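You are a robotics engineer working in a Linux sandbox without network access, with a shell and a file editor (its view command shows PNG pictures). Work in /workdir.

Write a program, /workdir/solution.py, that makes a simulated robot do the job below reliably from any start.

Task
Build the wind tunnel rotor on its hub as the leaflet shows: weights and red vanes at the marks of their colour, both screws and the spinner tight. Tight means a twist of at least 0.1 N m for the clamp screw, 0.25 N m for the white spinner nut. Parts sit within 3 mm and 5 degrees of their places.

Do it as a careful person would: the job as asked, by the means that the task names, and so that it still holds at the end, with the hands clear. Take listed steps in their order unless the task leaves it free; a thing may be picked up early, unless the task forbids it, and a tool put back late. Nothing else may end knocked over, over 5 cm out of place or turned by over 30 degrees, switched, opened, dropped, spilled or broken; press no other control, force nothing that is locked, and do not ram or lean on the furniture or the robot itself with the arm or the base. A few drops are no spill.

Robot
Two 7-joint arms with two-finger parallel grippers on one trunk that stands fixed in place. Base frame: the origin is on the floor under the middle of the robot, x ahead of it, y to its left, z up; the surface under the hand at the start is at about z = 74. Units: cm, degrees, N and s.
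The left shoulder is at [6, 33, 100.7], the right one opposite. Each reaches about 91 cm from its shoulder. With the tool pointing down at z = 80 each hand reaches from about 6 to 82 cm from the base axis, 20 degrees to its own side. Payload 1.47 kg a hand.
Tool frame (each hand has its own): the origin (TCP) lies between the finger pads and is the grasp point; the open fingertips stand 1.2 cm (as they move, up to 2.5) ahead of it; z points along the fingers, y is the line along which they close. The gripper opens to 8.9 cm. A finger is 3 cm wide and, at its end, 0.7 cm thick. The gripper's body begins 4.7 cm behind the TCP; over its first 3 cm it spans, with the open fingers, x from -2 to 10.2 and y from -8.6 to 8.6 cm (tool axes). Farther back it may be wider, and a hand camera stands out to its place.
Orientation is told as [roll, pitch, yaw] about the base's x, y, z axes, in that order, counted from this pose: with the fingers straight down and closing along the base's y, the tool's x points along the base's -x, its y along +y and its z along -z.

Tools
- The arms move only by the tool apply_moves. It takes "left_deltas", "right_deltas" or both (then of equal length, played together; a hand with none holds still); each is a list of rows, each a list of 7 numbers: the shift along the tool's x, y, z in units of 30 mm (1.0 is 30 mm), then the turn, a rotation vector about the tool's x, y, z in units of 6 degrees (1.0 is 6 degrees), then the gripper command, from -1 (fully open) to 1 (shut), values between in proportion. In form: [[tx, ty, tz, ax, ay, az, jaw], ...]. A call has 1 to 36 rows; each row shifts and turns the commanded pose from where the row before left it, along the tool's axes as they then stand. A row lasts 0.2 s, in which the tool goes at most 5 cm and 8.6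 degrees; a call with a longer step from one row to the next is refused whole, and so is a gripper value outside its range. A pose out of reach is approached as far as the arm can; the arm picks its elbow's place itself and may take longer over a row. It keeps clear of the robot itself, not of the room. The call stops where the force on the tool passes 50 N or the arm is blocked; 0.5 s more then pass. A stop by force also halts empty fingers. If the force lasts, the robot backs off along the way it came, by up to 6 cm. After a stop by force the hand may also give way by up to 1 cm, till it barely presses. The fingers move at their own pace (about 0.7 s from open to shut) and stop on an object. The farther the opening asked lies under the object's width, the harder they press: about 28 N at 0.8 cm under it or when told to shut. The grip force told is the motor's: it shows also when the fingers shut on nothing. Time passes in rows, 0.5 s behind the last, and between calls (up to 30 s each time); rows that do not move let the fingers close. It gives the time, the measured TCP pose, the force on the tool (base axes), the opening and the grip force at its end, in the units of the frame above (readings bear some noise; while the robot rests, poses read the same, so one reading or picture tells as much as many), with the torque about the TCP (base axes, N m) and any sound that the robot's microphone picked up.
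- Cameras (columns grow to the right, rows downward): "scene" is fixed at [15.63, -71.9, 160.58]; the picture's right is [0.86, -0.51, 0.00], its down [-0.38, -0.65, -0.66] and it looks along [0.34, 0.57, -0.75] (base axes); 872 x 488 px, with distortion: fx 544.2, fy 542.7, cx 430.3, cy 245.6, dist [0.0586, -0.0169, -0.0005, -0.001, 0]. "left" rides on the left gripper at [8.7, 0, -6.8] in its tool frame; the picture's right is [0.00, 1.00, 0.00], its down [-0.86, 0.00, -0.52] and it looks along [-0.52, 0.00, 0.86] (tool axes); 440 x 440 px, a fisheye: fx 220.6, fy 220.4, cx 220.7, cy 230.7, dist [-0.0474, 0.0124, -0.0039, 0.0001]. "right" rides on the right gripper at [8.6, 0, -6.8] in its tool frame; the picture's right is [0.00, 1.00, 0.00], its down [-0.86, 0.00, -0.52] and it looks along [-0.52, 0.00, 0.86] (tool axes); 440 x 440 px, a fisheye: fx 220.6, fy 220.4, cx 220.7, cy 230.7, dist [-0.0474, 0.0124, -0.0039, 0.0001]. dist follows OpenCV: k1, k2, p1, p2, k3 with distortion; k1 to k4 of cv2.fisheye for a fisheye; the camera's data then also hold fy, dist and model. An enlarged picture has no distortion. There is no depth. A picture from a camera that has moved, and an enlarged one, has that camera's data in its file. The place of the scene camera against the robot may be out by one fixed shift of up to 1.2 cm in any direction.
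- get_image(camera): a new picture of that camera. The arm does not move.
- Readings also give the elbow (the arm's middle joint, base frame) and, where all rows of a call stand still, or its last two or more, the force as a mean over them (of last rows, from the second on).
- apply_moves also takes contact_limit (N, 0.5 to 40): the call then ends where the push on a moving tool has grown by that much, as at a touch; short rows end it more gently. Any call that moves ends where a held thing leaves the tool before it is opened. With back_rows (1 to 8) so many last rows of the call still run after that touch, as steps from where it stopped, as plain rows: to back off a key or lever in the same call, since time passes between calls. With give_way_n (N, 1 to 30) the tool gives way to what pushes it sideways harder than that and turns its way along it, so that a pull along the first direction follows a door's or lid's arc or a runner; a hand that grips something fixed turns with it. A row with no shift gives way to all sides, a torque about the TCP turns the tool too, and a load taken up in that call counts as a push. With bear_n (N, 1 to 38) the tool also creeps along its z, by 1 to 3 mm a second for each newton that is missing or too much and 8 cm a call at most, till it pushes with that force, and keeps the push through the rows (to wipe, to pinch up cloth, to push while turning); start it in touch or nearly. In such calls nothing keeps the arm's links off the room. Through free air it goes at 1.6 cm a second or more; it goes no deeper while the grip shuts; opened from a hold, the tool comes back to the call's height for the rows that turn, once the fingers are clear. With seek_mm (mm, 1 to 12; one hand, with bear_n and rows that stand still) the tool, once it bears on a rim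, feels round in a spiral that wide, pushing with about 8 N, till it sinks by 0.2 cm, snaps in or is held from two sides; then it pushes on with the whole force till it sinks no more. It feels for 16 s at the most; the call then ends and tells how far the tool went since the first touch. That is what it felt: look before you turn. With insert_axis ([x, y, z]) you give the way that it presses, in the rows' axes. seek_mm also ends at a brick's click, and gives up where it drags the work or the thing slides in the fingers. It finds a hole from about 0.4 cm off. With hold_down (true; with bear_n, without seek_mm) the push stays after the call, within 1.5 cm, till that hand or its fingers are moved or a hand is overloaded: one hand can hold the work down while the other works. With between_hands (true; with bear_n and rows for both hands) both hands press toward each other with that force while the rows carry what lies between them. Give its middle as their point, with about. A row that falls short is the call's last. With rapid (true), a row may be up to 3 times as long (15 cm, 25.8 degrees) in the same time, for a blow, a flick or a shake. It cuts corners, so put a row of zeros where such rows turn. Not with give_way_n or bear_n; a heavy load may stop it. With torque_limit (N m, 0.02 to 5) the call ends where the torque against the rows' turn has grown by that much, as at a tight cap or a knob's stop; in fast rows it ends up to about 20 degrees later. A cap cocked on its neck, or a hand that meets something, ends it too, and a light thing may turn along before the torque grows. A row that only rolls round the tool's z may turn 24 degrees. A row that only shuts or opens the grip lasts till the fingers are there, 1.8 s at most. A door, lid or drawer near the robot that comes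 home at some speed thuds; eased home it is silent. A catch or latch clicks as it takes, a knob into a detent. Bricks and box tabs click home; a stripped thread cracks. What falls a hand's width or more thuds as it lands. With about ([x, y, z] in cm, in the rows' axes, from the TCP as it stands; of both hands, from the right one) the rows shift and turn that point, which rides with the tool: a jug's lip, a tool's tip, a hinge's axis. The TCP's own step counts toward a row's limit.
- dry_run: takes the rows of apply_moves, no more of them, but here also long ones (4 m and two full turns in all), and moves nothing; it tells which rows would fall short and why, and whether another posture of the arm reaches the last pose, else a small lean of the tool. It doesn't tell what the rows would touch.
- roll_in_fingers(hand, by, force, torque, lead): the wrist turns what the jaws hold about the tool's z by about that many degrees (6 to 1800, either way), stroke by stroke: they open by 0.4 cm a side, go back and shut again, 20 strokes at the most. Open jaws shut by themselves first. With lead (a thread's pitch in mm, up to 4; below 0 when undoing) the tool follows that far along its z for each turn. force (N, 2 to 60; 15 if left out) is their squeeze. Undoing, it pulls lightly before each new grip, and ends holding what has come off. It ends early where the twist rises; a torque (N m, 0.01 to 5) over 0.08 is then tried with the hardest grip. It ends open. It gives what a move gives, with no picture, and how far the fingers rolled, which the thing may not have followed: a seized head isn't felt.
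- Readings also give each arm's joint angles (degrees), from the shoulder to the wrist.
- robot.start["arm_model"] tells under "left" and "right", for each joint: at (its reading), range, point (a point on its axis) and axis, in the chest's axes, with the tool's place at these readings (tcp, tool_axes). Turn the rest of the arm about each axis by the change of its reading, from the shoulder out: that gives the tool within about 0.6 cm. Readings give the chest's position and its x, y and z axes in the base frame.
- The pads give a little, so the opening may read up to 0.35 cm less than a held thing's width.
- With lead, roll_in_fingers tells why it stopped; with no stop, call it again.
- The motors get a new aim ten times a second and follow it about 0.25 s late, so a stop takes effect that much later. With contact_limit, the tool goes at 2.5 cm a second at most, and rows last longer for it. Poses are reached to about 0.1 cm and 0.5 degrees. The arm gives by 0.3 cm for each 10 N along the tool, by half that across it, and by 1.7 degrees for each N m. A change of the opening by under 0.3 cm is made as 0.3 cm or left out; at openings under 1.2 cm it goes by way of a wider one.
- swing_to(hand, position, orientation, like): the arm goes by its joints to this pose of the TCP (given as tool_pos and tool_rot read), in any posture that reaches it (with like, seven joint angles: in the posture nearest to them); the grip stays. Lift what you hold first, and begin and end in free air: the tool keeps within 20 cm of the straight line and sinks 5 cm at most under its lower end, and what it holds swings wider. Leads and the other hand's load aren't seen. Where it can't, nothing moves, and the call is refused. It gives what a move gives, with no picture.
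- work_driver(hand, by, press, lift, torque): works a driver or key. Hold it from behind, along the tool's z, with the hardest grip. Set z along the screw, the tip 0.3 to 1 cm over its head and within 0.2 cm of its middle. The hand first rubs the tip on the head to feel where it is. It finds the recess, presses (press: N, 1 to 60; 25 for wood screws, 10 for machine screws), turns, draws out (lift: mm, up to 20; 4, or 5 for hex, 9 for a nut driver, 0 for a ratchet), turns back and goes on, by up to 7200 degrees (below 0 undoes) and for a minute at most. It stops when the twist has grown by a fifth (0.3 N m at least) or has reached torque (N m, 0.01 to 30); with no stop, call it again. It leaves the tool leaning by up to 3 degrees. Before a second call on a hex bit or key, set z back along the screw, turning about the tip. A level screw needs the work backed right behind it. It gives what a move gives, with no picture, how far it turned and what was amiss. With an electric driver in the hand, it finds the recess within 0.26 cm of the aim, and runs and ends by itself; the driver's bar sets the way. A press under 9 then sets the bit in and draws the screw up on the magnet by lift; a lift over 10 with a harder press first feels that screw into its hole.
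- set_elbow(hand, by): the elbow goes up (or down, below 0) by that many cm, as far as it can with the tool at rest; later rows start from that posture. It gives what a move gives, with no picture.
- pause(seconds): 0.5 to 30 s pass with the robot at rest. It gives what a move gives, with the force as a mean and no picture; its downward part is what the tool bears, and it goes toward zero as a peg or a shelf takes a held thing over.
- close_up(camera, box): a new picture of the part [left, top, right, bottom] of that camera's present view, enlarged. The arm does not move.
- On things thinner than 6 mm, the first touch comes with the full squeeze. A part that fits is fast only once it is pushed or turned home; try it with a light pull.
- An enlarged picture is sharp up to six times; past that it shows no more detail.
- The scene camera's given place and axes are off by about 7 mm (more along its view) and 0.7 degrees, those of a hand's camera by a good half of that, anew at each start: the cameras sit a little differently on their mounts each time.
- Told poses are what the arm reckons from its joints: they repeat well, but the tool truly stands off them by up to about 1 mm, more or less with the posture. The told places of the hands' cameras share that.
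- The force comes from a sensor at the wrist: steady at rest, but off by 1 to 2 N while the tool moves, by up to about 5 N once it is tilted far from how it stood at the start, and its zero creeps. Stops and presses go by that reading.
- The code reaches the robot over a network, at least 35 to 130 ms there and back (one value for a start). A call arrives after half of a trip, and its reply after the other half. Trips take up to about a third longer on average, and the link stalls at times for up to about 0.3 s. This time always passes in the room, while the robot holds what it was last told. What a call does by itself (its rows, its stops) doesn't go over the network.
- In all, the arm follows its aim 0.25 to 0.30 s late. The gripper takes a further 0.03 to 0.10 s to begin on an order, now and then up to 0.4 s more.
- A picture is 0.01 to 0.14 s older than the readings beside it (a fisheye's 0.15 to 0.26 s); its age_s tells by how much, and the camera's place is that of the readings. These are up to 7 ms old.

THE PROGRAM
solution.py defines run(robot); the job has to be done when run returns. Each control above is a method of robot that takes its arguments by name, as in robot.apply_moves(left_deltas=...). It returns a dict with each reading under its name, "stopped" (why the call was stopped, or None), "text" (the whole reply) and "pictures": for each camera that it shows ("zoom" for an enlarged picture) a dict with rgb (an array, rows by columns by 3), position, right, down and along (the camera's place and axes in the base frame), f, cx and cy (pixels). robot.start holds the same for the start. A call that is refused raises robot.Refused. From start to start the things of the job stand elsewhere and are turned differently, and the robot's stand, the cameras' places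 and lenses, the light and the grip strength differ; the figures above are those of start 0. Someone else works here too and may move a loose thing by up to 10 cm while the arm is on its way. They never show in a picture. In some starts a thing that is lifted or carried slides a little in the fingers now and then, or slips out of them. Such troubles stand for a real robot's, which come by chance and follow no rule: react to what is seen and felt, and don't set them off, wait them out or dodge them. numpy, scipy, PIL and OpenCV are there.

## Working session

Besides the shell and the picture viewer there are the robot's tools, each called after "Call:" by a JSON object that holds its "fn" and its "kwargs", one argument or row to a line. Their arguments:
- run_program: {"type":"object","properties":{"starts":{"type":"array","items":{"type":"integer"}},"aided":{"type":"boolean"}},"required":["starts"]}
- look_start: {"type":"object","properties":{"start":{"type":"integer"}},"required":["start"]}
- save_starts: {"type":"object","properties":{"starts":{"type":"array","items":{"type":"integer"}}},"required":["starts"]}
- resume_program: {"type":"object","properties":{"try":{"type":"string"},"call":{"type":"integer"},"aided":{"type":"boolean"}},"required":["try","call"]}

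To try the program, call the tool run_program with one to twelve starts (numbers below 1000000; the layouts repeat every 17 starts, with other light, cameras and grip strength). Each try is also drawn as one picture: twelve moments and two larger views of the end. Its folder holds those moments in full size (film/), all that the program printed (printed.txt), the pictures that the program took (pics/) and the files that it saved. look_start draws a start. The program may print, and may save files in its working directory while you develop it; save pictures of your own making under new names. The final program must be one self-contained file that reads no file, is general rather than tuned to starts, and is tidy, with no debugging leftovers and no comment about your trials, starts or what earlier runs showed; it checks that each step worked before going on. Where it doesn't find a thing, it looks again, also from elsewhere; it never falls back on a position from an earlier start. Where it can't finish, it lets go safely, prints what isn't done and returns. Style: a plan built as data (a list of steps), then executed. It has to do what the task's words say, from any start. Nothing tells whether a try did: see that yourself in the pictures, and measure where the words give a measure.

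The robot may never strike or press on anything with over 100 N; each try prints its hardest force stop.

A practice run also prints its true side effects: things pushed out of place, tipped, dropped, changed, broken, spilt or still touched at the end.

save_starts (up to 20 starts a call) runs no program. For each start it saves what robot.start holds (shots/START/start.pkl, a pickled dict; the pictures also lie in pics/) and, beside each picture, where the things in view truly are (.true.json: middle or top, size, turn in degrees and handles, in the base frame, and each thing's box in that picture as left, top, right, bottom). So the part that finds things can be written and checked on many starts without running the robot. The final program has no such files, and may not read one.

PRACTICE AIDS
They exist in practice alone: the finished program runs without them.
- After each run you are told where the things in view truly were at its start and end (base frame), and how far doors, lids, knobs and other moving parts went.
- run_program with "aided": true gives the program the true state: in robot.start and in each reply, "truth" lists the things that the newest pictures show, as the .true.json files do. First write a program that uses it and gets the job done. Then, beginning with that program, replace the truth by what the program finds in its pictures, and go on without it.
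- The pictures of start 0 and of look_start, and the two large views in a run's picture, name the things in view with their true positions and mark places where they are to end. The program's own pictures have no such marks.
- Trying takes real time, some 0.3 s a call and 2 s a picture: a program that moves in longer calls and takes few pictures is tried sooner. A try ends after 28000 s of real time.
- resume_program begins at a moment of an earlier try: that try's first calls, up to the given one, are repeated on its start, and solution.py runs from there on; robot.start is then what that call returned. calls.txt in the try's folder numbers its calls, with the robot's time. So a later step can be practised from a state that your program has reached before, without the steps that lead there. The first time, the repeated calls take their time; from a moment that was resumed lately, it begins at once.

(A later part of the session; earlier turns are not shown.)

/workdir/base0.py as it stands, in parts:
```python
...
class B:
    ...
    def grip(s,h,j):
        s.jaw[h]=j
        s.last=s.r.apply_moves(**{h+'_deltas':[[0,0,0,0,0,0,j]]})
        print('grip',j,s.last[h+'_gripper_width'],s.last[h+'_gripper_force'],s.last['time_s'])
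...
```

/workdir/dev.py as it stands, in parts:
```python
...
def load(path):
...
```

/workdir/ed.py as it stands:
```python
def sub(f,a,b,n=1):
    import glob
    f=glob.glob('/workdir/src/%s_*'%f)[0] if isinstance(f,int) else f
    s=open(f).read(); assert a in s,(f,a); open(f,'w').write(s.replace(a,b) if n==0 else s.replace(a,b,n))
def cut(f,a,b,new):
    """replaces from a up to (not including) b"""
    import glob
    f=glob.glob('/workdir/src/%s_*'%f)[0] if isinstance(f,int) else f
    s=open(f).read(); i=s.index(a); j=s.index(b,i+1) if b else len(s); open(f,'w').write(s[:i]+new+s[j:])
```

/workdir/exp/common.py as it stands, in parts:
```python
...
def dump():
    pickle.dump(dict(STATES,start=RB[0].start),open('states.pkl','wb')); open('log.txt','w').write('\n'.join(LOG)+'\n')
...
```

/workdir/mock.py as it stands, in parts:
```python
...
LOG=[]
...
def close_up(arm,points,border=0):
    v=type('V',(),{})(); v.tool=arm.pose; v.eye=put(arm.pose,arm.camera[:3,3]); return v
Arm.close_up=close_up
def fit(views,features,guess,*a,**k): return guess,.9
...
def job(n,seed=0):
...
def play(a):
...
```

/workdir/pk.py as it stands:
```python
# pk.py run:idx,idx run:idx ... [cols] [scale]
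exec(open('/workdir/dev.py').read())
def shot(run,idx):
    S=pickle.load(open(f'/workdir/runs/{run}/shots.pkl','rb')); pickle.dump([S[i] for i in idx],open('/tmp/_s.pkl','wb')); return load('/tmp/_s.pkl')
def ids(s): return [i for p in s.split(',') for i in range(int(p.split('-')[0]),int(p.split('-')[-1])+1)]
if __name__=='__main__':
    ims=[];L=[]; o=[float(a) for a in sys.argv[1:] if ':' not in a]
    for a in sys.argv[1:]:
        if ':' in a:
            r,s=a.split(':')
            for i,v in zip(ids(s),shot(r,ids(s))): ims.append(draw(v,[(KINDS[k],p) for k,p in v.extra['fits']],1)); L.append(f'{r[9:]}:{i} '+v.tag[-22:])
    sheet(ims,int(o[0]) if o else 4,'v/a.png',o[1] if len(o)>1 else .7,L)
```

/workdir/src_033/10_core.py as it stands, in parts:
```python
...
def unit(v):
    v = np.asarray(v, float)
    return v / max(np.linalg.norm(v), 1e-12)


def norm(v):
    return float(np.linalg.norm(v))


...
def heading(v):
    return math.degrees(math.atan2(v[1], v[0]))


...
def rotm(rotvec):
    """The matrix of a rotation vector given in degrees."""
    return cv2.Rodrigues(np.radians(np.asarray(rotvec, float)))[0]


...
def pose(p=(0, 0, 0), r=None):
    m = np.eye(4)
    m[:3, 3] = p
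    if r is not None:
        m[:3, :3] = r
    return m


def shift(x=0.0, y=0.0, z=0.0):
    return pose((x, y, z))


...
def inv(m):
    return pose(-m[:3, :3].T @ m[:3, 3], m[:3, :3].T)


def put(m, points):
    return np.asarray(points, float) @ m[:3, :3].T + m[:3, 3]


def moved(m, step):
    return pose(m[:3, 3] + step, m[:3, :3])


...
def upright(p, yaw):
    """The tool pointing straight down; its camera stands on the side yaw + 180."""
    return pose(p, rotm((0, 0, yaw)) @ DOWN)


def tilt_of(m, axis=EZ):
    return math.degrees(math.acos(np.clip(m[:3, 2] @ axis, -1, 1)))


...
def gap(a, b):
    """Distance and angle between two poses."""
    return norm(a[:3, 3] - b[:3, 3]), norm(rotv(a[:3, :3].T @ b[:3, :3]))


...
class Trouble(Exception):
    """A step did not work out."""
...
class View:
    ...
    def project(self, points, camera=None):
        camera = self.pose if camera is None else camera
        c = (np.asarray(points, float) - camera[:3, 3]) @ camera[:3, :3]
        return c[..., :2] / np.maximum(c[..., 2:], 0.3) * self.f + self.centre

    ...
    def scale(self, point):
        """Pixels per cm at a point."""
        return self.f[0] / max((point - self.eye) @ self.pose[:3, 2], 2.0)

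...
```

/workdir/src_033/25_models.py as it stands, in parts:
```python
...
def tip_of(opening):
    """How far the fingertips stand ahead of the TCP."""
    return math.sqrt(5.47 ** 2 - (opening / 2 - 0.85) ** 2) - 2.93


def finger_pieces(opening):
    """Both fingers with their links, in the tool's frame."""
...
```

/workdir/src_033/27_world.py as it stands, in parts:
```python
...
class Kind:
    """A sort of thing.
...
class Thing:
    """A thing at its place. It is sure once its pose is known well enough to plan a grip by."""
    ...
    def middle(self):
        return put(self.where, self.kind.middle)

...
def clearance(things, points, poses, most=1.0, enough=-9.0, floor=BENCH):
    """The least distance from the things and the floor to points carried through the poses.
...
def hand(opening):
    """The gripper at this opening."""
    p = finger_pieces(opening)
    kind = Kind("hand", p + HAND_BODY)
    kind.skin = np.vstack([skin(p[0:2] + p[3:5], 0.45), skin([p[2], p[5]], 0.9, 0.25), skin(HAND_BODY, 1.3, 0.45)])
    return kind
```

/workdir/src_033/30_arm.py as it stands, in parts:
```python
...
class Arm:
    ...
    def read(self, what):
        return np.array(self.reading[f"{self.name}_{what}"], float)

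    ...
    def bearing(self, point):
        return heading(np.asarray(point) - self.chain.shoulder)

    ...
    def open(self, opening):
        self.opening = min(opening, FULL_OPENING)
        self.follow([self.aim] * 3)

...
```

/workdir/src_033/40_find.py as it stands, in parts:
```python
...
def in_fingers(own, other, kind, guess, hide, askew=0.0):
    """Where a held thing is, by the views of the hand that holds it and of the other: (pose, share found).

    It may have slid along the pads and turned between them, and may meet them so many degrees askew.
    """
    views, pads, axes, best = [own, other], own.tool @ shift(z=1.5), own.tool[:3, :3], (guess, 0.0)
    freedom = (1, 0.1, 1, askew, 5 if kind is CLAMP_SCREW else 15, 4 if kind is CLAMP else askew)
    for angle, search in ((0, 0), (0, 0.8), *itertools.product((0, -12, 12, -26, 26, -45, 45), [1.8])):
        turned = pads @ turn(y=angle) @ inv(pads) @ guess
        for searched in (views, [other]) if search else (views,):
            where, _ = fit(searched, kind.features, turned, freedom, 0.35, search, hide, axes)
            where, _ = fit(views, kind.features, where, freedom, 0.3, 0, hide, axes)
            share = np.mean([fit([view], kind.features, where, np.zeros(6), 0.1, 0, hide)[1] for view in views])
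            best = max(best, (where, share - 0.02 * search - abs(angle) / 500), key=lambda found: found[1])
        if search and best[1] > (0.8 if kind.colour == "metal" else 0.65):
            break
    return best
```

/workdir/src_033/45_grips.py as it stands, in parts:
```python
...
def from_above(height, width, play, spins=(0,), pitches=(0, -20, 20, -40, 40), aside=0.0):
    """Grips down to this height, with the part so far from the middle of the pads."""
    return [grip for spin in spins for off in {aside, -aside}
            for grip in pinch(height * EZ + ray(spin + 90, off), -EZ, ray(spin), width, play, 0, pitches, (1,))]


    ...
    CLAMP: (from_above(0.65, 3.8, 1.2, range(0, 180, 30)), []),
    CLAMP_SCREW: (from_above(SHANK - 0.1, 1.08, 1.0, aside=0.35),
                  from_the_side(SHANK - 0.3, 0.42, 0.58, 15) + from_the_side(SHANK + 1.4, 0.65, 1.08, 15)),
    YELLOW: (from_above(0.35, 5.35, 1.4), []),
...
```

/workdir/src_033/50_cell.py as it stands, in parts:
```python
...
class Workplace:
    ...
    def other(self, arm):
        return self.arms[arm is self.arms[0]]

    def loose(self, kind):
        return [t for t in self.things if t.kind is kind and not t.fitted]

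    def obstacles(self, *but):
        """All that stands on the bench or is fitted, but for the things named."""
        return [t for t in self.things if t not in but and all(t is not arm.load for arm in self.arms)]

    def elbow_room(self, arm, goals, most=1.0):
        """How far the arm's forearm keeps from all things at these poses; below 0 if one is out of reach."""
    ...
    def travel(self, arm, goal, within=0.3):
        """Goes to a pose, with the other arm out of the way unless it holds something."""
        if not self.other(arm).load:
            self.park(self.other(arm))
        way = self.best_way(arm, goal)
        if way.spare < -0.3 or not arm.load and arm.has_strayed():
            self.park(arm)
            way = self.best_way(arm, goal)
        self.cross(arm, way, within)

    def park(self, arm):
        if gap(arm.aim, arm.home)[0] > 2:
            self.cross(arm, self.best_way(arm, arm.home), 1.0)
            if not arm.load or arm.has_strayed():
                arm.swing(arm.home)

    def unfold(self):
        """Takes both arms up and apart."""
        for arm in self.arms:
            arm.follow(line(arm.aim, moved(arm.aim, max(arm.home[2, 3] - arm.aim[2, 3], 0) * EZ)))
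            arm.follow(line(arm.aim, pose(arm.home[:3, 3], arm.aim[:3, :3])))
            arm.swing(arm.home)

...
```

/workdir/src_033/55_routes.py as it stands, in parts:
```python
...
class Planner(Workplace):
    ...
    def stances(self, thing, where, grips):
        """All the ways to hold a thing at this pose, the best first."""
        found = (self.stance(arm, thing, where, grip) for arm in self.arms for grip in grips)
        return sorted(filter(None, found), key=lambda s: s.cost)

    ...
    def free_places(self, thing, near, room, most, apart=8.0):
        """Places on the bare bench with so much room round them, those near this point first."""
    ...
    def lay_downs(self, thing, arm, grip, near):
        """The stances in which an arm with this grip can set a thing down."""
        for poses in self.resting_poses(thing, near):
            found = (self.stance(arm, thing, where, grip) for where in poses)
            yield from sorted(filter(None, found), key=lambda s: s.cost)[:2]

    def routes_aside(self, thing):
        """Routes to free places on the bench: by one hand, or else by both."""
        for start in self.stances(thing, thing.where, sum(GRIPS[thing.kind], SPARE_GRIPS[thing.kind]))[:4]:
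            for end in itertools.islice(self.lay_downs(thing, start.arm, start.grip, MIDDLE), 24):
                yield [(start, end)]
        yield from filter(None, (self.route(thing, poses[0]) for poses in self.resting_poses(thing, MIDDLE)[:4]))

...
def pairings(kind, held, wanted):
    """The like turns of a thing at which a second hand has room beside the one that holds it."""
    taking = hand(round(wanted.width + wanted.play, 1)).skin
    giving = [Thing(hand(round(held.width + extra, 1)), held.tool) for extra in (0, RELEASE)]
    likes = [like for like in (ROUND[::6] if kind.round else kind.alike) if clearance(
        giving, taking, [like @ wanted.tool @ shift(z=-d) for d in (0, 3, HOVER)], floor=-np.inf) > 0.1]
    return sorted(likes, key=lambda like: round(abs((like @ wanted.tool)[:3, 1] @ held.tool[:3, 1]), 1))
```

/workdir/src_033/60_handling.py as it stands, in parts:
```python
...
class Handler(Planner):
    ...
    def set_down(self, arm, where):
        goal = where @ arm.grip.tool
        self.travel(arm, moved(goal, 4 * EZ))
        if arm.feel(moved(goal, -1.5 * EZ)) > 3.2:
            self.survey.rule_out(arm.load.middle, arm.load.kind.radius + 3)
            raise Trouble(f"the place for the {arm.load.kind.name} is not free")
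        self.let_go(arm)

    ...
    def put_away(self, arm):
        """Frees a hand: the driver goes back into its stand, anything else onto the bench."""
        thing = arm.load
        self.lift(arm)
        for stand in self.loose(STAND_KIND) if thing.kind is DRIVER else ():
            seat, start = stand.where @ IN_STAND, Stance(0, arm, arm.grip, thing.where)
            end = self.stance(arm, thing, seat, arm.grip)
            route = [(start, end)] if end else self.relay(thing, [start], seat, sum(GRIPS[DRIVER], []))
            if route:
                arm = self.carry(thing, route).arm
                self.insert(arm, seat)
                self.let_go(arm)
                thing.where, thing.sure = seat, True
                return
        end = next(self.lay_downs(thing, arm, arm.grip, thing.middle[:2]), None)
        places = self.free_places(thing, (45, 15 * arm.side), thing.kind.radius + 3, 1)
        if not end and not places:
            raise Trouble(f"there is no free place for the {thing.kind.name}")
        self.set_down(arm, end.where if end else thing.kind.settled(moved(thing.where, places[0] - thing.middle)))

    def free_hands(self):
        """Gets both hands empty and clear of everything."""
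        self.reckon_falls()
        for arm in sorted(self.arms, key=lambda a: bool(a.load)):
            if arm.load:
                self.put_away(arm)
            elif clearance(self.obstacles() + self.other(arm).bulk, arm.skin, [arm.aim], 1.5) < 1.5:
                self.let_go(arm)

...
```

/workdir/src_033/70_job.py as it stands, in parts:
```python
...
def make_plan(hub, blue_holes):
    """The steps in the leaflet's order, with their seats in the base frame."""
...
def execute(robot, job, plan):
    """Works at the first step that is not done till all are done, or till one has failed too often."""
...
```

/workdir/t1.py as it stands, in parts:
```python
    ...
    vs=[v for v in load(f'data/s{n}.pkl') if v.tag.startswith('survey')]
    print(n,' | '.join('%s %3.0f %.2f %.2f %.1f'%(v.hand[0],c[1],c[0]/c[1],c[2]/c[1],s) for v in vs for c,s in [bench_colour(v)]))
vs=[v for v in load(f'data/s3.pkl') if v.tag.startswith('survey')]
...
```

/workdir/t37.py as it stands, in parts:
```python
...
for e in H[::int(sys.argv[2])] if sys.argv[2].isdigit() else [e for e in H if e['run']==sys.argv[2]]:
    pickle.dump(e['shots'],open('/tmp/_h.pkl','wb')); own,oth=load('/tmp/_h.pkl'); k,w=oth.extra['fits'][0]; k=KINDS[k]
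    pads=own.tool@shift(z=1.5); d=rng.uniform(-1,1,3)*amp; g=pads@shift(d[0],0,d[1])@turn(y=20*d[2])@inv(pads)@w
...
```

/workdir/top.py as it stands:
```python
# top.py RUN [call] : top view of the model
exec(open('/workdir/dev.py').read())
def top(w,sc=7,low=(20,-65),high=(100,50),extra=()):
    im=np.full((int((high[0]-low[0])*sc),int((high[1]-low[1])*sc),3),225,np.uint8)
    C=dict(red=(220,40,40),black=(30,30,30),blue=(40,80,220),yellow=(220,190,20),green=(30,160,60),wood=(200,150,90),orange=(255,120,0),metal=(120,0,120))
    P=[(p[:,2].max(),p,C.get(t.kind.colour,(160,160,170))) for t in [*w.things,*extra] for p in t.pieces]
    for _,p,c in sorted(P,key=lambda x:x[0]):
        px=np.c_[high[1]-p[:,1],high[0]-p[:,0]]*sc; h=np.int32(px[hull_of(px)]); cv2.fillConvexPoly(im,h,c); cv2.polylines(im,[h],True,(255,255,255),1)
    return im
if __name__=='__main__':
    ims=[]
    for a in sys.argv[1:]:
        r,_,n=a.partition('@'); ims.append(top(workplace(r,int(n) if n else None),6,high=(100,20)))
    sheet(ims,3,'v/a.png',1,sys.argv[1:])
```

View /workdir/v/a.png

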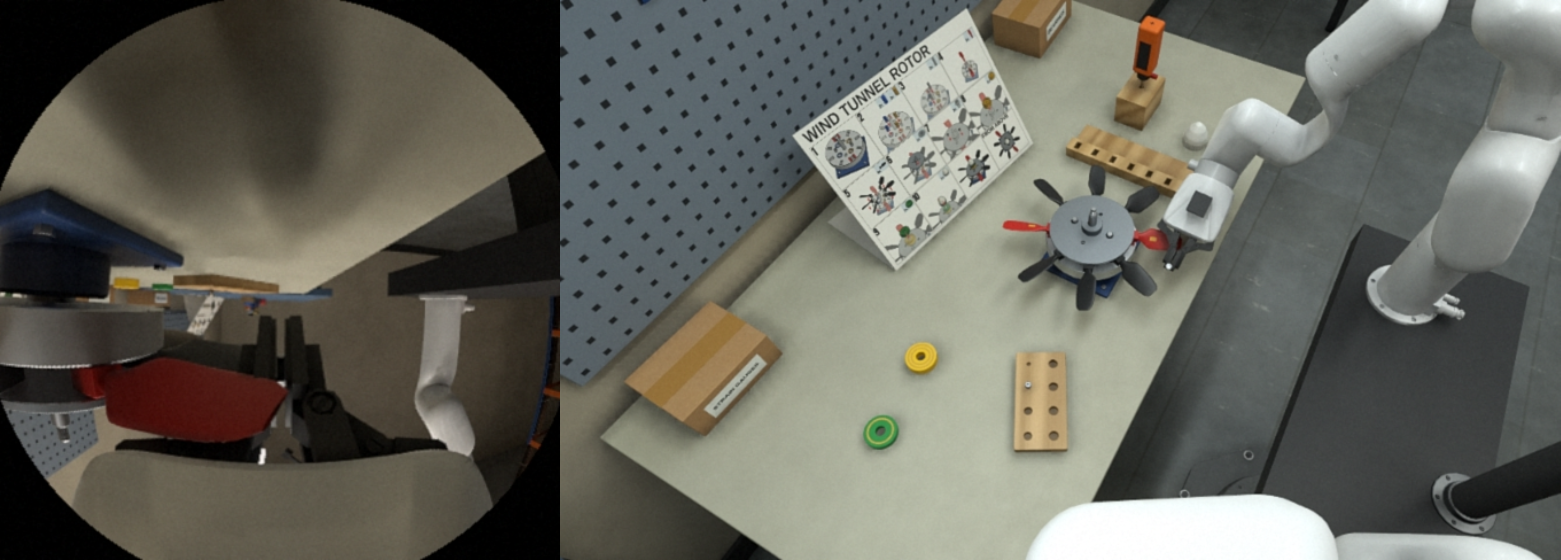

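```bash
cd /workdir && cat > t47.py <<'E'
import re,glob,sys
for f in sorted(sum((glob.glob(f'runs/{r}_*/log.txt') for r in sys.argv[1:]),[])):
    kind=None; L=[re.match(r'\[(\d+) .*? (p\d+)\] (.*)',l) for l in open(f)]; L=[m.groups() for m in L if m]
    for i,(n,p,t) in enumerate(L):
        t=re.sub(' +',' ',t.replace('np.float64',''))
        if t.startswith('route'): kind=' '.join(t.split()[1:3])[:10]
        v=[float(x) for x in re.findall(r'-?\d+\.\d*',t)]
        if t.startswith('load2') and (v[3]>4 or max(map(abs,v[:3]))>.3) or t.startswith('handover') and (max(map(abs,v[3:6]))>6 or max(map(abs,v[:3]))>.6):
            print(f.split('/')[1],p,kind,t,'||',' | '.join(re.sub(' +',' ',x[2])[:34] for x in L[i+1:i+3]))
E
python3 t47.py 024 025 026 032 | cut -c1-220; cat runs/02[456]_*/log.txt runs/032_*/log.txt | grep -c "] load2";  cat runs/02[456]_*/log.txt runs/032_*/log.txt | grep -c "] load "
```

```text
024_start15 p102 black vane load2 [ 0.05 -0.05 0.36] 7.51 0.84 0 || insert black vane 0.80 [-0.2 -0.4  | pushed 0.38
024_start15 p106 black vane load2 [ 0.1 -0.05 0.57] 0.75 0.58 1 || insert black vane -0.18 [-0.4 -0.2 | height black vane -0.08
024_start15 p127 driver [ load2 [-0.02 -0. 0.35] 0.10 0.58 1 || bit -0.12 | aim [-0.05 -0.03] [ 0.03 -0.04] 0.
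024_start7 p129 black vane load2 [0.32 0.05 0.23] 2.87 0.79 1 || insert black vane 1.48 [0.7 0.2 0. | insert black vane 0.02 [ 3.5 -1.6 
025_start17 p136 driver [55 load2 [ 0.35 -0.16 0.1 ] 0.60 0.64 0 || insert driver -0.18 [ 0.1 -0.3 -2. | STEP fit yellow ring 1
025_start18 p149 black vane load2 [-0.01 0.01 0.41] 1.75 0.62 1 || insert black vane 1.47 [-0.2 -0.1  | insert black vane 0.00 [ 0.2 -3. 0
025_start18 p200 driver [ load2 [ 0.39 -0.04 0.07] 1.58 0.87 0 || insert driver -0.07 [-0.8 -1.3 -1. | STEP fit yellow ring 1
025_start19 p99 black vane load2 [-0.04 0.01 0.26] 8.05 0.91 0 || insert black vane 0.10 [ 0.5 0.2 - | height black vane -0.03
025_start22 p113 black vane load2 [0.28 0.01 0.2 ] 6.59 0.81 1 || insert black vane 1.52 [-0.8 -0.2  | insert black vane 0.07 [ 0. -0.3 1
025_start23 p61 brass weig load2 [-0.56 0.01 1.43] 16.61 0.87 0 || TROUBLE fit brass weight 2 the rig | STEP fit brass weight 2
025_start23 p152 driver [ load2 [ 0.42 -0.12 0.12] 2.13 0.82 0 || insert driver 5.22 [-0.3 -0.4 -2.3 | insert driver -0.17 [ 0. -0.6 -2. 
025_start27 p127 driver [ load2 [ 0.34 0.26 -0.04] 0.04 0.73 1 || bit -0.01 | aim [-0.09 -0.18] [0.02 0. ] 0.90
025_start31 p134 black vane load2 [-0.04 -0. 0.97] 0.10 0.24 1 || TROUBLE fit black vane 2 the black | STEP fit black vane 2
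026_start33 p86 red vane load2 [0.06 0.09 0.56] 2.13 0.77 1 || insert red vane 0.02 [ 0.1 -1. -0. | height red vane -0.07
026_start36 p106 black vane load2 [-0.13 0.05 0.92] 8.68 0.68 1 || insert black vane -0.06 [ 0.2 -0.9 | height black vane 0.04
026_start41 p132 clamp disc load2 [0.06 0.04 0.43] 4.36 0.74 1 || insert clamp disc 4.94 [ 0.2 0.3 - | insert clamp disc -0.35 [ 0.2 0.2 
032_start44 p130 driver [ load2 [ 0.07 -0.36 -0.03] 0.24 0.70 1 || bit 0.02 | aim [ 0.36 -0. ] [-0.03 -0.05] 0.7
032_start44 p134 driver [ load2 [0.11 0.37 0.18] 0.11 0.79 1 || insert driver -0.22 [ 0.1 -0.1 -3. | STEP fit yellow ring 1
032_start47 p168 black vane handover [-0.11 -0.04 0.82] [ 2.42 5.16 -0.17] 0.53 || reach -0.03 [0.01 0.03 0.03] | width 0.00 1.80
032_start51 p118 black vane load2 [-0.1 -0. 0.16] 5.30 0.95 1 || insert black vane 1.55 [ 0. 0.2 -0 | insert black vane 0.03 [ 0. 0.8 -0
032_start51 p156 driver [55 load2 [-0.02 -0.09 0.43] 0.26 0.72 1 || insert driver -0.16 [ 0.5 0.3 -2.4 | STEP fit yellow ring 1
032_start53 p84 black vane load2 [-0.32 0. 0.5 ] 1.94 0.54 1 || insert black vane 1.33 [0.4 0.3 0. | pushed -0.12
032_start54 p176 driver [ load2 [ 0.18 -0.22 0.32] 0.50 0.73 1 || bit 0.16 | aim [-0.03 0.13] [-0.03 -0.04] 0.8
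79
1034
```

```bash
cd /workdir && cat > t48.py <<'E'
# screw hand-over fits replayed
exec(open('pk.py').read().split("if __name")[0])
import re,os
def cases():
    if os.path.exists('data/ho.pkl'): return pickle.load(open('data/ho.pkl','rb'))
    out=[]
    for f in sorted(sum((glob.glob(f'runs/{r}_*/log.txt') for r in ('024','025','026','032')),[])):
        kind=None; S=None
        for l in open(f):
            m=re.match(r'\[(\d+) .*? p(\d+)\] (.*)',l)
            if not m: continue
            n,p,t=m.groups(); p=int(p)
            if t.startswith('route'): kind=t.split()[1]
            if kind=='screw' and t.startswith('handover'):
                v=[float(x) for x in re.findall(r'-?\d+\.\d*',t)]; S=S or pickle.load(open(f[:-7]+'shots.pkl','rb'))
                out.append((f.split('/')[1],p,S[p-2:p],S[p-1]['fits'][-1][1]@inv(pose(v[:3],rotm(v[3:6])))))
    pickle.dump(out,open('data/ho.pkl','wb')); return out
if __name__=='__main__':
  rng=np.random.default_rng(0)
  for run,p,s,nom in cases():
    pickle.dump(s,open('/tmp/_h.pkl','wb')); tk,gv=load('/tmp/_h.pkl'); fingers=[Thing(Kind("fingers",finger_pieces(gv.width)),gv.tool)]
    slit=(inv(gv.tool)@nom)[0,2]<0; ang=np.degrees(np.arccos(unit(tk.eye-nom[:3,3])@nom[:3,2]))
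    def go(g):
        w,sh=in_fingers(gv,tk,CLAMP_SCREW,g,fingers,2); w,s2=fit([tk],CLAMP_SCREW.features,w,(.1,.1,0,0,0,0),.15,0,fingers,tk.tool[:3,:3]); return w,sh,s2
    w,sh,s2=go(nom); h=lambda x:put(inv(tk.tool)@x,(0,0,1.25))
    errs=[]
    for k in range(6):
        d=gv.tool[:3,:3]@(np.array([np.cos(k*1.05),0,np.sin(k*1.05)])*.35); errs.append(h(go(moved(nom,d))[0])-h(w))
    np.set_printoptions(precision=2); print(run,p,'slit' if slit else 'open','%2.0f'%ang,h(w)-h(nom),'%.1f'%gap(w,nom)[1],'%.2f %.2f'%(sh,s2),'perturbed',np.abs(errs).max(0))
E
python3 t48.py; python3 - <<'E'
exec(open('/workdir/ed.py').read())
cut(40,'''    It may have slid along the pads and turned between them''','''        turned = pads @ turn''','''    It may have slid along the pads and turned between them, and may meet them so many degrees askew.
    A screw is too short to slide far without falling out.
    """
    views, pads, axes, best = [own, other], own.tool @ shift(z=1.5), own.tool[:3, :3], (guess, 0.0)
    slide, swivel, angles = (0.08, 3, ()) if kind is CLAMP_SCREW else (1, 15, (0, -12, 12, -26, 26, -45, 45))
    freedom = (slide, 0.1, slide, askew, swivel, 4 if kind is CLAMP else askew)
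    for angle, search in ((0, 0), (0, 0.8), *itertools.product(angles, [1.8])):
''')
E
echo; python3 t48.py
```

```text
024_start16 128 slit 44 [-0.25 -0.04  0.31] 1.7 0.87 0.93 perturbed [0.01 0.   0.01]
024_start3 118 slit 43 [ 0.14  0.05 -0.3 ] 0.4 0.96 0.88 perturbed [0.   0.   0.01]
024_start3 125 slit 10 [-0.46  0.12  0.76] 2.3 0.87 0.82 perturbed [0.51 0.05 0.8 ]
024_start6 175 open 43 [ 0.02 -0.02  0.12] 1.3 0.99 0.93 perturbed [0.   0.01 0.  ]
024_start7 142 slit 41 [-0.06 -0.11 -0.12] 0.6 0.92 0.93 perturbed [0.01 0.   0.02]
024_start8 126 open 43 [-0.06 -0.1   0.07] 2.4 0.84 0.94 perturbed [0.32 0.09 0.21]
025_start19 167 open  9 [-0.03  0.03  0.03] 0.2 0.99 1.00 perturbed [0. 0. 0.]
025_start22 164 open 42 [-0.06  0.05  0.06] 3.0 0.96 0.89 perturbed [0. 0. 0.]
025_start23 129 open 43 [0.03 0.12 0.15] 1.1 0.81 0.95 perturbed [0.39 0.   0.78]
025_start24 153 slit 42 [-0.26 -0.05  0.25] 0.7 0.93 0.91 perturbed [0.02 0.01 0.04]
025_start25 130 open 10 [ 0.01  0.01 -0.01] 2.1 0.83 0.67 perturbed [0.11 0.03 0.18]
026_start33 163 slit 42 [-0.37 -0.12  0.56] 2.1 0.95 0.94 perturbed [0.   0.   0.01]
026_start36 119 open 42 [ 0.07 -0.    0.07] 1.2 0.95 0.91 perturbed [0.01 0.   0.01]
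026_start37 138 open 42 [-0.12 -0.11  0.09] 2.5 0.86 0.89 perturbed [0. 0. 0.]
026_start39 128 open 41 [-0.16 -0.01  0.02] 1.5 0.87 0.83 perturbed [0.01 0.01 0.01]
026_start40 118 open 43 [ 0.18  0.01 -0.02] 0.2 0.95 0.91 perturbed [0.01 0.   0.  ]
026_start41 139 slit 42 [-0.42  0.08  0.99] 4.5 0.88 1.00 perturbed [0.07 0.01 0.15]
026_start41 146 slit 43 [-0.14  0.11  0.19] 2.1 0.93 0.95 perturbed [0.01 0.   0.03]
026_start42 126 open 41 [ 0.01 -0.13  0.17] 0.8 0.87 0.91 perturbed [0.31 0.   0.67]
032_start48 135 open 42 [0.02 0.09 0.01] 1.0 0.94 0.98 perturbed [0. 0. 0.]
032_start50 147 slit  9 [-0.07  0.03  0.39] 29.6 0.73 0.74 perturbed [0.68 0.15 1.04]
032_start53 119 open 43 [-0.06 -0.02  0.03] 3.1 0.86 0.96 perturbed [0. 0. 0.]
032_start54 160 open 43 [-0.08 -0.01  0.06] 2.5 0.97 0.94 perturbed [0. 0. 0.]

024_start16 128 slit 44 [-0.15 -0.03  0.11] 3.4 0.83 0.98 perturbed [0.43 0.12 0.44]
024_start3 118 slit 43 [-0.03  0.04  0.03] 1.5 0.48 0.96 perturbed [0.22 0.03 0.33]
024_start3 125 slit 10 [ 0.05  0.11 -0.03] 1.2 0.87 0.79 perturbed [0.27 0.1  0.36]
024_start6 175 open 43 [ 0.02 -0.03  0.12] 1.5 0.98 0.93 perturbed [0.43 0.06 0.48]
024_start7 142 slit 41 [-0.07 -0.11 -0.09] 0.7 0.90 0.93 perturbed [0.36 0.09 0.39]
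024_start8 126 open 43 [ 0.02 -0.03  0.08] 1.8 0.82 0.79 perturbed [0.38 0.08 0.3 ]
025_start19 167 open  9 [-0.03  0.03  0.03] 0.4 0.99 0.97 perturbed [0.18 0.02 0.21]
025_start22 164 open 42 [-0.06  0.05  0.05] 2.7 0.93 0.89 perturbed [0.33 0.08 0.3 ]
025_start23 129 open 43 [0.04 0.12 0.12] 0.9 0.78 0.95 perturbed [0.43 0.21 0.29]
025_start24 153 slit 42 [-0.16 -0.03  0.04] 2.8 0.96 0.87 perturbed [0.43 0.12 0.37]
025_start25 130 open 10 [ 0.02  0.02 -0.01] 1.8 0.83 0.67 perturbed [0.26 0.05 0.21]
026_start33 163 slit 42 [-0.11 -0.11  0.01] 1.1 0.82 0.93 perturbed [0.31 0.06 0.34]
026_start36 119 open 42 [ 0.07 -0.01  0.07] 1.0 0.95 0.91 perturbed [0.43 0.03 0.22]
026_start37 138 open 42 [-0.12 -0.11  0.09] 2.1 0.86 0.91 perturbed [0.32 0.13 0.34]
026_start39 128 open 41 [-0.08  0.02  0.06] 1.3 0.88 0.72 perturbed [0.34 0.04 0.37]
026_start40 118 open 43 [ 0.19  0.   -0.02] 1.2 0.96 0.96 perturbed [0.54 0.07 0.4 ]
026_start41 139 slit 42 [0.03 0.07 0.02] 0.7 0.86 0.86 perturbed [0.48 0.1  0.37]
026_start41 146 slit 43 [-0.07  0.12  0.04] 2.1 0.94 0.95 perturbed [0.27 0.11 0.3 ]
026_start42 126 open 41 [ 0.01 -0.13  0.17] 0.8 0.87 0.89 perturbed [0.51 0.01 0.41]
032_start48 135 open 42 [0.02 0.09 0.01] 0.8 0.94 0.98 perturbed [0.39 0.05 0.19]
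032_start50 147 slit  9 [-0.01  0.04 -0.08] 0.7 0.64 0.56 perturbed [0.26 0.06 0.45]
032_start53 119 open 43 [-0.06 -0.02  0.03] 2.4 0.84 0.95 perturbed [0.32 0.07 0.22]
032_start54 160 open 43 [-0.08 -0.01  0.06] 2.4 0.95 0.94 perturbed [0.2  0.06 0.32]
```

```bash
cd /workdir && sed -n '/^class View/,/^class Chain/p' src/10_core.py; cat > t49.py <<'E'
exec(open('t48.py').read().split("\nif __name")[0])
for run,p,s,nom in cases():
    pickle.dump(s,open('/tmp/_h.pkl','wb')); tk,gv=load('/tmp/_h.pkl'); fingers=[Thing(Kind("fingers",finger_pieces(gv.width)),gv.tool)]
    slit=(inv(gv.tool)@nom)[0,2]<0; ang=np.degrees(np.arccos(unit(tk.eye-nom[:3,3])@nom[:3,2]))
    def go(g):
        return fit([tk],CLAMP_SCREW.features,g,(.5,.5,0,2,2,0),.2,.6,fingers,tk.told[:3,:3])
    w,sh=go(nom); h=lambda x:put(inv(tk.tool)@x,(0,0,1.25))
    errs=[]
    for k in range(6):
        d=gv.tool[:3,:3]@(np.array([np.cos(k*1.05),0,np.sin(k*1.05)])*.35); e=go(moved(nom,d))[0]; errs.append(norm(tk.project(put(e,[(0,0,1.25)]))-tk.project(put(w,[(0,0,1.25)])))/tk.scale(w[:3,3]))
    np.set_printoptions(precision=2); print(run,p,'slit' if slit else 'open','%2.0f'%ang,h(w)-h(nom),'%.1f'%gap(w,nom)[1],'%.2f'%(sh),'perturbed',np.array(errs))
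E
python3 t49.py
```

```text
class View:
    """An enlarged picture with the place and the lens of its camera."""

    def __init__(self, picture, fix=None):
        self.rgb = picture["rgb"]
        axes = np.column_stack([picture["right"], picture["down"], picture["along"]])
        self.told = pose(picture["position"], Rotation.from_matrix(axes).as_matrix())
        self.f = np.array([picture["f"], picture.get("fy", picture["f"])], float)
        self.centre = np.array([picture["cx"], picture["cy"]], float)
        self.size = np.array(self.rgb.shape[1::-1])
        self.balance = np.ones(3, np.float32)
        self.fingers = []
        self.correct(np.eye(4) if fix is None else fix)

    def correct(self, fix):
        self.pose = self.told @ fix
        self.eye = self.pose[:3, 3]

    def project(self, points, camera=None):
        camera = self.pose if camera is None else camera
        c = (np.asarray(points, float) - camera[:3, 3]) @ camera[:3, :3]
        return c[..., :2] / np.maximum(c[..., 2:], 0.3) * self.f + self.centre

    def rays(self, pixels):
        xy = (np.asarray(pixels, float) - self.centre) / self.f
        c = np.concatenate([xy, np.ones_like(xy[..., :1])], -1) @ self.pose[:3, :3].T
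        return c / np.linalg.norm(c, axis=-1, keepdims=True)

    def at_height(self, pixels, z):
        d = self.rays(pixels)
        return self.eye + d * (z - self.eye[2]) / np.minimum(d[..., 2:], -1e-3)

    def scale(self, point):
        """Pixels per cm at a point."""
        return self.f[0] / max((point - self.eye) @ self.pose[:3, 2], 2.0)

    def shows(self, pixels, border=0):
        return ((pixels >= border) & (pixels <= self.size - 1 - border)).all(-1)
024_start16 128 slit 44 [-0.07 -0.04 -0.04] 0.7 0.96 perturbed [0.01 0.   0.01 0.01 0.   0.  ]
024_start3 118 slit 43 [-0.01  0.05  0.01] 0.7 0.93 perturbed [0.01 0.   0.   0.   0.   0.01]
024_start3 125 slit 10 [0.02 0.11 0.01] 0.1 0.76 perturbed [0.01 0.02 0.03 0.09 0.01 0.  ]
024_start6 175 open 43 [ 0.07 -0.02  0.04] 0.5 0.89 perturbed [0.01 0.01 0.   0.01 0.01 0.  ]
024_start7 142 slit 41 [-0.09 -0.11 -0.04] 0.6 0.91 perturbed [0. 0. 0. 0. 0. 0.]
024_start8 126 open 43 [-0.01 -0.11 -0.  ] 0.8 0.87 perturbed [0.01 0.01 0.   0.01 0.01 0.  ]
025_start19 167 open  9 [-0.01  0.03 -0.01] 0.3 0.97 perturbed [0.01 0.   0.01 0.01 0.   0.01]
025_start22 164 open 42 [-0.02  0.05 -0.  ] 0.6 0.89 perturbed [0.   0.   0.   0.01 0.01 0.  ]
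025_start23 129 open 43 [0.08 0.12 0.05] 0.7 0.98 perturbed [0.   0.01 0.   0.01 0.   0.  ]
025_start24 153 slit 42 [-0.11 -0.03 -0.06] 0.4 0.91 perturbed [0.01 0.   0.02 0.02 0.   0.01]
025_start25 130 open 10 [-0.06  0.07 -0.04] 0.3 0.95 perturbed [0.01 0.   0.05 0.09 0.1  0.01]
026_start33 163 slit 42 [-0.08 -0.11 -0.05] 0.9 0.91 perturbed [0.01 0.   0.01 0.01 0.   0.01]
026_start36 119 open 42 [ 0.08 -0.01  0.05] 0.5 0.94 perturbed [0. 0. 0. 0. 0. 0.]
026_start37 138 open 42 [-0.06 -0.11 -0.03] 0.7 0.94 perturbed [0.01 0.01 0.   0.   0.01 0.  ]
026_start39 128 open 41 [-0.12 -0.01 -0.07] 0.2 0.80 perturbed [0.   0.01 0.   0.01 0.01 0.  ]
026_start40 118 open 43 [0.13 0.01 0.08] 0.2 0.93 perturbed [0.01 0.01 0.   0.01 0.01 0.  ]
026_start41 139 slit 42 [0.03 0.07 0.03] 0.5 0.85 perturbed [0.   0.01 0.02 0.02 0.   0.  ]
026_start41 146 slit 43 [-0.03  0.11 -0.02] 0.2 0.98 perturbed [0.01 0.   0.   0.   0.   0.01]
026_start42 126 open 41 [ 0.07 -0.14  0.04] 0.3 0.89 perturbed [0.01 0.01 0.   0.   0.   0.  ]
032_start48 135 open 42 [0.02 0.09 0.02] 0.4 0.98 perturbed [0.01 0.01 0.   0.01 0.01 0.  ]
032_start50 147 slit  9 [0.09 0.1  0.05] 0.4 1.00 perturbed [0.09 0.09 0.   0.   0.   0.1 ]
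032_start53 119 open 43 [-0.03 -0.02 -0.01] 0.8 0.93 perturbed [0.01 0.01 0.   0.   0.01 0.  ]
032_start54 160 open 43 [-0.03  0.   -0.02] 0.6 0.91 perturbed [0.01 0.01 0.   0.01 0.01 0.  ]
```

```bash
cd /workdir && cat > t50.py <<'E'
import re,glob,sys
for f in sorted(sum((glob.glob(f'runs/{r}_*/log.txt') for r in sys.argv[1:]),[])):
    kind=None; L=[re.match(r'\[(\d+) .*? (p\d+)\] (.*)',l) for l in open(f)]; L=[m.groups() for m in L if m]
    for i,(n,p,t) in enumerate(L):
        t=re.sub(' +',' ',t.replace('np.float64',''))
        if t.startswith('route'): kind=t.split()[1]
        if t.startswith('load2') and kind=='screw':
            print(f.split('/')[1],p,re.sub(' +',' ',L[i-1][2]),t,'||',' | '.join(re.sub(' +',' ',x[2])[:24] for x in L[i+1:i+3]))
E
python3 t50.py 020 021 022 023 024 025 026 032
```

```text
026_start36 p126 load [-0.12 0.04 -0.14] 0.00 1.00 load2 [-0.08 0.05 -0.22] 2.08 0.94 1 || insert screw 0.18 [ 0.5  | sight screw [0.04 0.02] 
```

```bash
cd /workdir && cp src_033/40_find.py src/40_find.py && python3 - <<'E'
exec(open('/workdir/ed.py').read())
cut(40,'''    It may have slid along the pads and turned between them''','''        turned = pads @ turn''','''    It may have slid along the pads and turned between them, and may meet them so many degrees askew.
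    Of a screw its own hand sees too little, so it is placed across the other's line of sight only.
    """
    if kind is CLAMP_SCREW:
        return fit([other], kind.features, guess, (0.5, 0.5, 0, 2, 2, 2), 0.2, 0.6, hide, other.pose[:3, :3])
    views, pads, axes, best = [own, other], own.tool @ shift(z=1.5), own.tool[:3, :3], (guess, 0.0)
    freedom = (1, 0.1, 1, askew, 15, 4 if kind is CLAMP else askew)
    for angle, search in ((0, 0), (0, 0.8), *itertools.product((0, -12, 12, -26, 26, -45, 45), [1.8])):
''')
sub(45,'''    CLAMP_SCREW: (from_above(SHANK - 0.1, 1.08, 1.0, aside=0.35),
''','''    CLAMP_SCREW: (from_above(SHANK - 0.1, 1.08, 1.0, pitches=UPRIGHT, aside=0.35)
                  + from_above(SHANK - 0.28, 1.08, 1.0, pitches=SLANTED),
''')
cut(60,'''        end = next(self.lay_downs(thing, arm, arm.grip, thing.middle[:2]), None)''','''    def free_hands''','''        end = next(self.lay_downs(thing, arm, arm.grip, thing.middle[:2]), None)
        self.set_down(arm, end.where if end else self.plain_way_down(arm))

''')
sub(55,'''    def routes_aside(self, thing):''','''    def plain_way_down(self, arm):
        """Where a load that sits askew ends up if the fingers, pointing down, take it to the bench at a free place."""
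        for place in self.free_places(arm.load, (50, 20 * arm.side), arm.load.kind.radius + 3, 20):
            tool = upright(place, arm.bearing(place) + 180)
            tools = [moved(tool, (d - clearance([], arm.skin, [tool])) * EZ) for d in (0, 4, HOVER)]
            if clearance(self.obstacles(), arm.skin, tools, floor=0) >= 1 and self.elbow_room(arm, tools) >= 1:
                return tools[0] @ inv(arm.grip.tool)
        raise Trouble(f"there is no free place for the {arm.load.kind.name}")

    def routes_aside(self, thing):''')
sub(50,'''        if not self.other(arm).load:
            self.park(self.other(arm))
''','''        if clearance(self.obstacles(), arm.skin, [goal]) < -0.3:
            raise Trouble(f"there is no room where the {arm.name} hand has to go")
        if not self.other(arm).load:
            self.park(self.other(arm))
''')
E
cat > t51.py <<'E'
exec(open('dev.py').read())
np.set_printoptions(precision=2)
fit_,side=GRIPS[CLAMP_SCREW]
for h in side[:2]:
  for g in fit_:
    L=pairings(CLAMP_SCREW,h,g); t=tip_of(1.08); c=put(g.tool,[(-1.55,0,t),(1.55,0,t)]); s=c[0,0]/(c[0,0]-c[1,0])
    out=[]
    for like in L:
        giving=[Thing(hand(.5),h.tool)]
        out.append((round(heading(like[:3,0])),round(clearance(giving,hand(1.1).skin,[like@g.tool],floor=-99),2),round(clearance(giving,hand(2.1).skin,[like@g.tool],floor=-99),2)))
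    print(g.cost,c[:,[0,2]].ravel(),'edge at axis %.2f'%(c[0,2]+s*(c[1,2]-c[0,2])),out)
E
python3 t51.py; ./mm.sh 2 3 5 6 7 8 14 16
```

```text
0.0 [0.  0.9 0.  0.9] edge at axis nan []
0.0 [-0.   0.9 -0.   0.9] edge at axis nan []
2.0 [0.   1.78 0.   0.72] edge at axis nan [(-90, 0.26, 0.26)]
2.0 [0.   0.72 0.   1.78] edge at axis nan [(90, 0.26, 0.26)]
4.0 [0.   2.71 0.   0.72] edge at axis nan []
4.0 [0.   0.72 0.   2.71] edge at axis nan []
0.0 [0.  0.9 0.  0.9] edge at axis nan []
0.0 [-0.   0.9 -0.   0.9] edge at axis nan []
2.0 [0.   1.78 0.   0.72] edge at axis nan [(-90, 0.26, 0.26)]
2.0 [0.   0.72 0.   1.78] edge at axis nan []
4.0 [0.   2.71 0.   0.72] edge at axis nan []
4.0 [0.   0.72 0.   2.71] edge at axis nan []
Still running in the background as job /tmp/bash_jobs.1000/abb6b39859b0 (pid 31706)./workdir/t51.py:6: RuntimeWarning: divide by zero encountered in scalar divide
  L=pairings(CLAMP_SCREW,h,g); t=tip_of(1.08); c=put(g.tool,[(-1.55,0,t),(1.55,0,t)]); s=c[0,0]/(c[0,0]-c[1,0])
/workdir/t51.py:11: RuntimeWarning: invalid value encountered in scalar multiply
  print(g.cost,c[:,[0,2]].ravel(),'edge at axis %.2f'%(c[0,2]+s*(c[1,2]-c[0,2])),out)
/workdir/t51.py:6: RuntimeWarning: invalid value encountered in scalar divide
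  L=pairings(CLAMP_SCREW,h,g); t=tip_of(1.08); c=put(g.tool,[(-1.55,0,t),(1.55,0,t)]); s=c[0,0]/(c[0,0]-c[1,0])
```

```bash
cd /workdir && ps aux | grep mock.py | grep -v grep
```

```text
agent    31716  0.0  0.0   3528  2416 ?        S    10:54   0:00 xargs -P2 -n1 python3 mock.py
```

```bash
cd /workdir && pkill -f mock.py; sleep 1; cat /tmp/bash_jobs.1000/abb6b39859b0/stdout | tail -12; cat > t52.py <<'E'
exec(open('mock.py').read().split("\nif __name")[0])
def trace(*a):
    if a[0] in('STEP','TROUBLE','no clear way','route','HIT'): LOG.append(a); print('%.0f'%(time.time()-T0),*a,file=sys.stderr,flush=True)
T0=time.time(); play(sys.argv[1])
E
timeout 150 python3 t52.py 7 2>&1 | tail -20 | cut -c1-200
```

```text
    self.check_load(arm, thorough)
    ~~~~~~~~~~~~~~~^^^^^^^^^^^^^^^
  File "/workdir/mock.py", line 52, in <lambda>
    Handler.check_load=lambda s,arm,t=False:_cl(s,arm,RNG.random()<.2)
                                            ~~~^^^^^^^^^^^^^^^^^^^^^^^
  File "/workdir/src/60_handling.py", line 160, in check_load
    where, share = in_fingers(view, other, thing.kind, guess, things)
                   ~~~~~~~~~~^^^^^^^^^^^^^^^^^^^^^^^^^^^^^^^^^^^^^^^^
  File "/workdir/src/40_find.py", line 278, in in_fingers
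    return fit([other], kind.features, guess, (0.5, 0.5, 0, 2, 2, 2), 0.2, 0.6, hide, other.pose[:3, :3])
                                                                                      ^^^^^^^^^^
AttributeError: 'V' object has no attribute 'pose'
23 route black vane [ 71.445 -11.891  75.186] [('right', 1.8, 0.8), ('left', 1.8, 1.8)]
25 STEP fit black vane 2
27 route green ring [45.983  9.674 74.65 ] [('right', 5.35, np.float64(0.5))]
30 route screw [39.32   6.406 74.46 ] [('left', 1.08, np.float64(0.8))]
31 route black vane [ 54.359 -34.152  76.554] [('right', 1.8, 3.7)]
32 STEP fit black vane 3
32 route black vane [ 58.462 -33.775  76.554] [('right', 1.8, 3.5)]
34 STEP fit black vane 4
34 route black vane [ 62.67  -33.451  76.554] [('right', 1.8, np.float64(3.5))]
36 STEP fit black vane 5
36 route black vane [ 44.207 -39.688  74.884] [('right', 1.8, 2.8)]
37 STEP fit black vane 6
38 route black vane [ 80.089 -37.241  75.186] [('right', 0.5, 4.9), ('left', 1.8, 2.1)]
38 TROUBLE fit black vane 6 the right forearm has no room on the way to the black vane
38 STEP fit black vane 6
38 route black vane [ 80.089 -37.241  75.186] [('right', 0.5, 5.0), ('left', 1.8, np.float64(3.1))]
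42 STEP fit clamp disc 1
43 route clamp disc [55.   37.   75.05] [('left', 3.8, 2.3)]
44 STEP fit screw 1
124 route green ring [37.   12.   74.65] [('right', 5.35, 0.6)]
```

```bash
cd /workdir && sed -i 's/v.tool=arm.pose; v.eye/v.tool=v.pose=arm.pose; v.eye/' mock.py && cat > t53.py <<'E'
exec(open('mock.py').read().split("\nif __name")[0])
class Stop(Exception): pass
def upto(a,name):
    global trace
    def trace(*x):
        if x[:2]==('STEP',name): raise Stop
    n,_,seed=a.partition(':'); w,r=job(int(n),int(seed or 0)); w.unfold(); plan=make_plan(w.hub,[0,1])
    try:
        with contextlib.redirect_stdout(None): execute(r,w,plan)
    except Stop: pass
    return w,r,next(s for s in plan if s.name==name)
if __name__=='__main__':
    w,r,st=upto('7','fit screw 1')
    for t in w.loose(CLAMP_SCREW):
        print(t.middle,tilt_of(t.where),heading(t.where[:3,2]))
        f,o=GRIPS[CLAMP_SCREW]
        print('starts',[(s.arm.name,o.index(s.grip),round(s.cost,1)) for s in w.stances(t,t.where,o)])
        print('ends',[(s.arm.name,f.index(s.grip),round(s.cost,1)) for s in w.stances(t,st.seat,f)])
    print(w.hub[:3,3],st.seat[:3,3])
E
python3 t53.py
```

```text
[45.921 23.783 75.895] 0.0 0.0
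starts []
ends [('left', 0, np.float64(1.4)), ('right', 1, 1.4), ('right', 0, 1.7), ('left', 1, 1.7), ('left', 4, 7.3), ('right', 4, 7.6), ('right', 5, np.float64(7.6)), ('left', 5, 7.6)]
[31.    8.   74.46] 75.0 -1.918919108485761e-14
starts [('right', 0, 0.2), ('right', 2, 0.2), ('right', 3, 0.5), ('left', 2, np.float64(0.5)), ('left', 0, np.float64(0.5)), ('right', 1, 0.6), ('left', 3, np.float64(0.7)), ('left', 1, np.float64(0.9))]
ends [('left', 0, np.float64(1.4)), ('right', 1, 1.4), ('right', 0, 1.7), ('left', 1, 1.7), ('left', 4, 7.3), ('right', 4, 7.6), ('right', 5, np.float64(7.6)), ('left', 5, 7.6)]
[49.031 -6.315 80.605] [48.523 -2.751 81.825]
```

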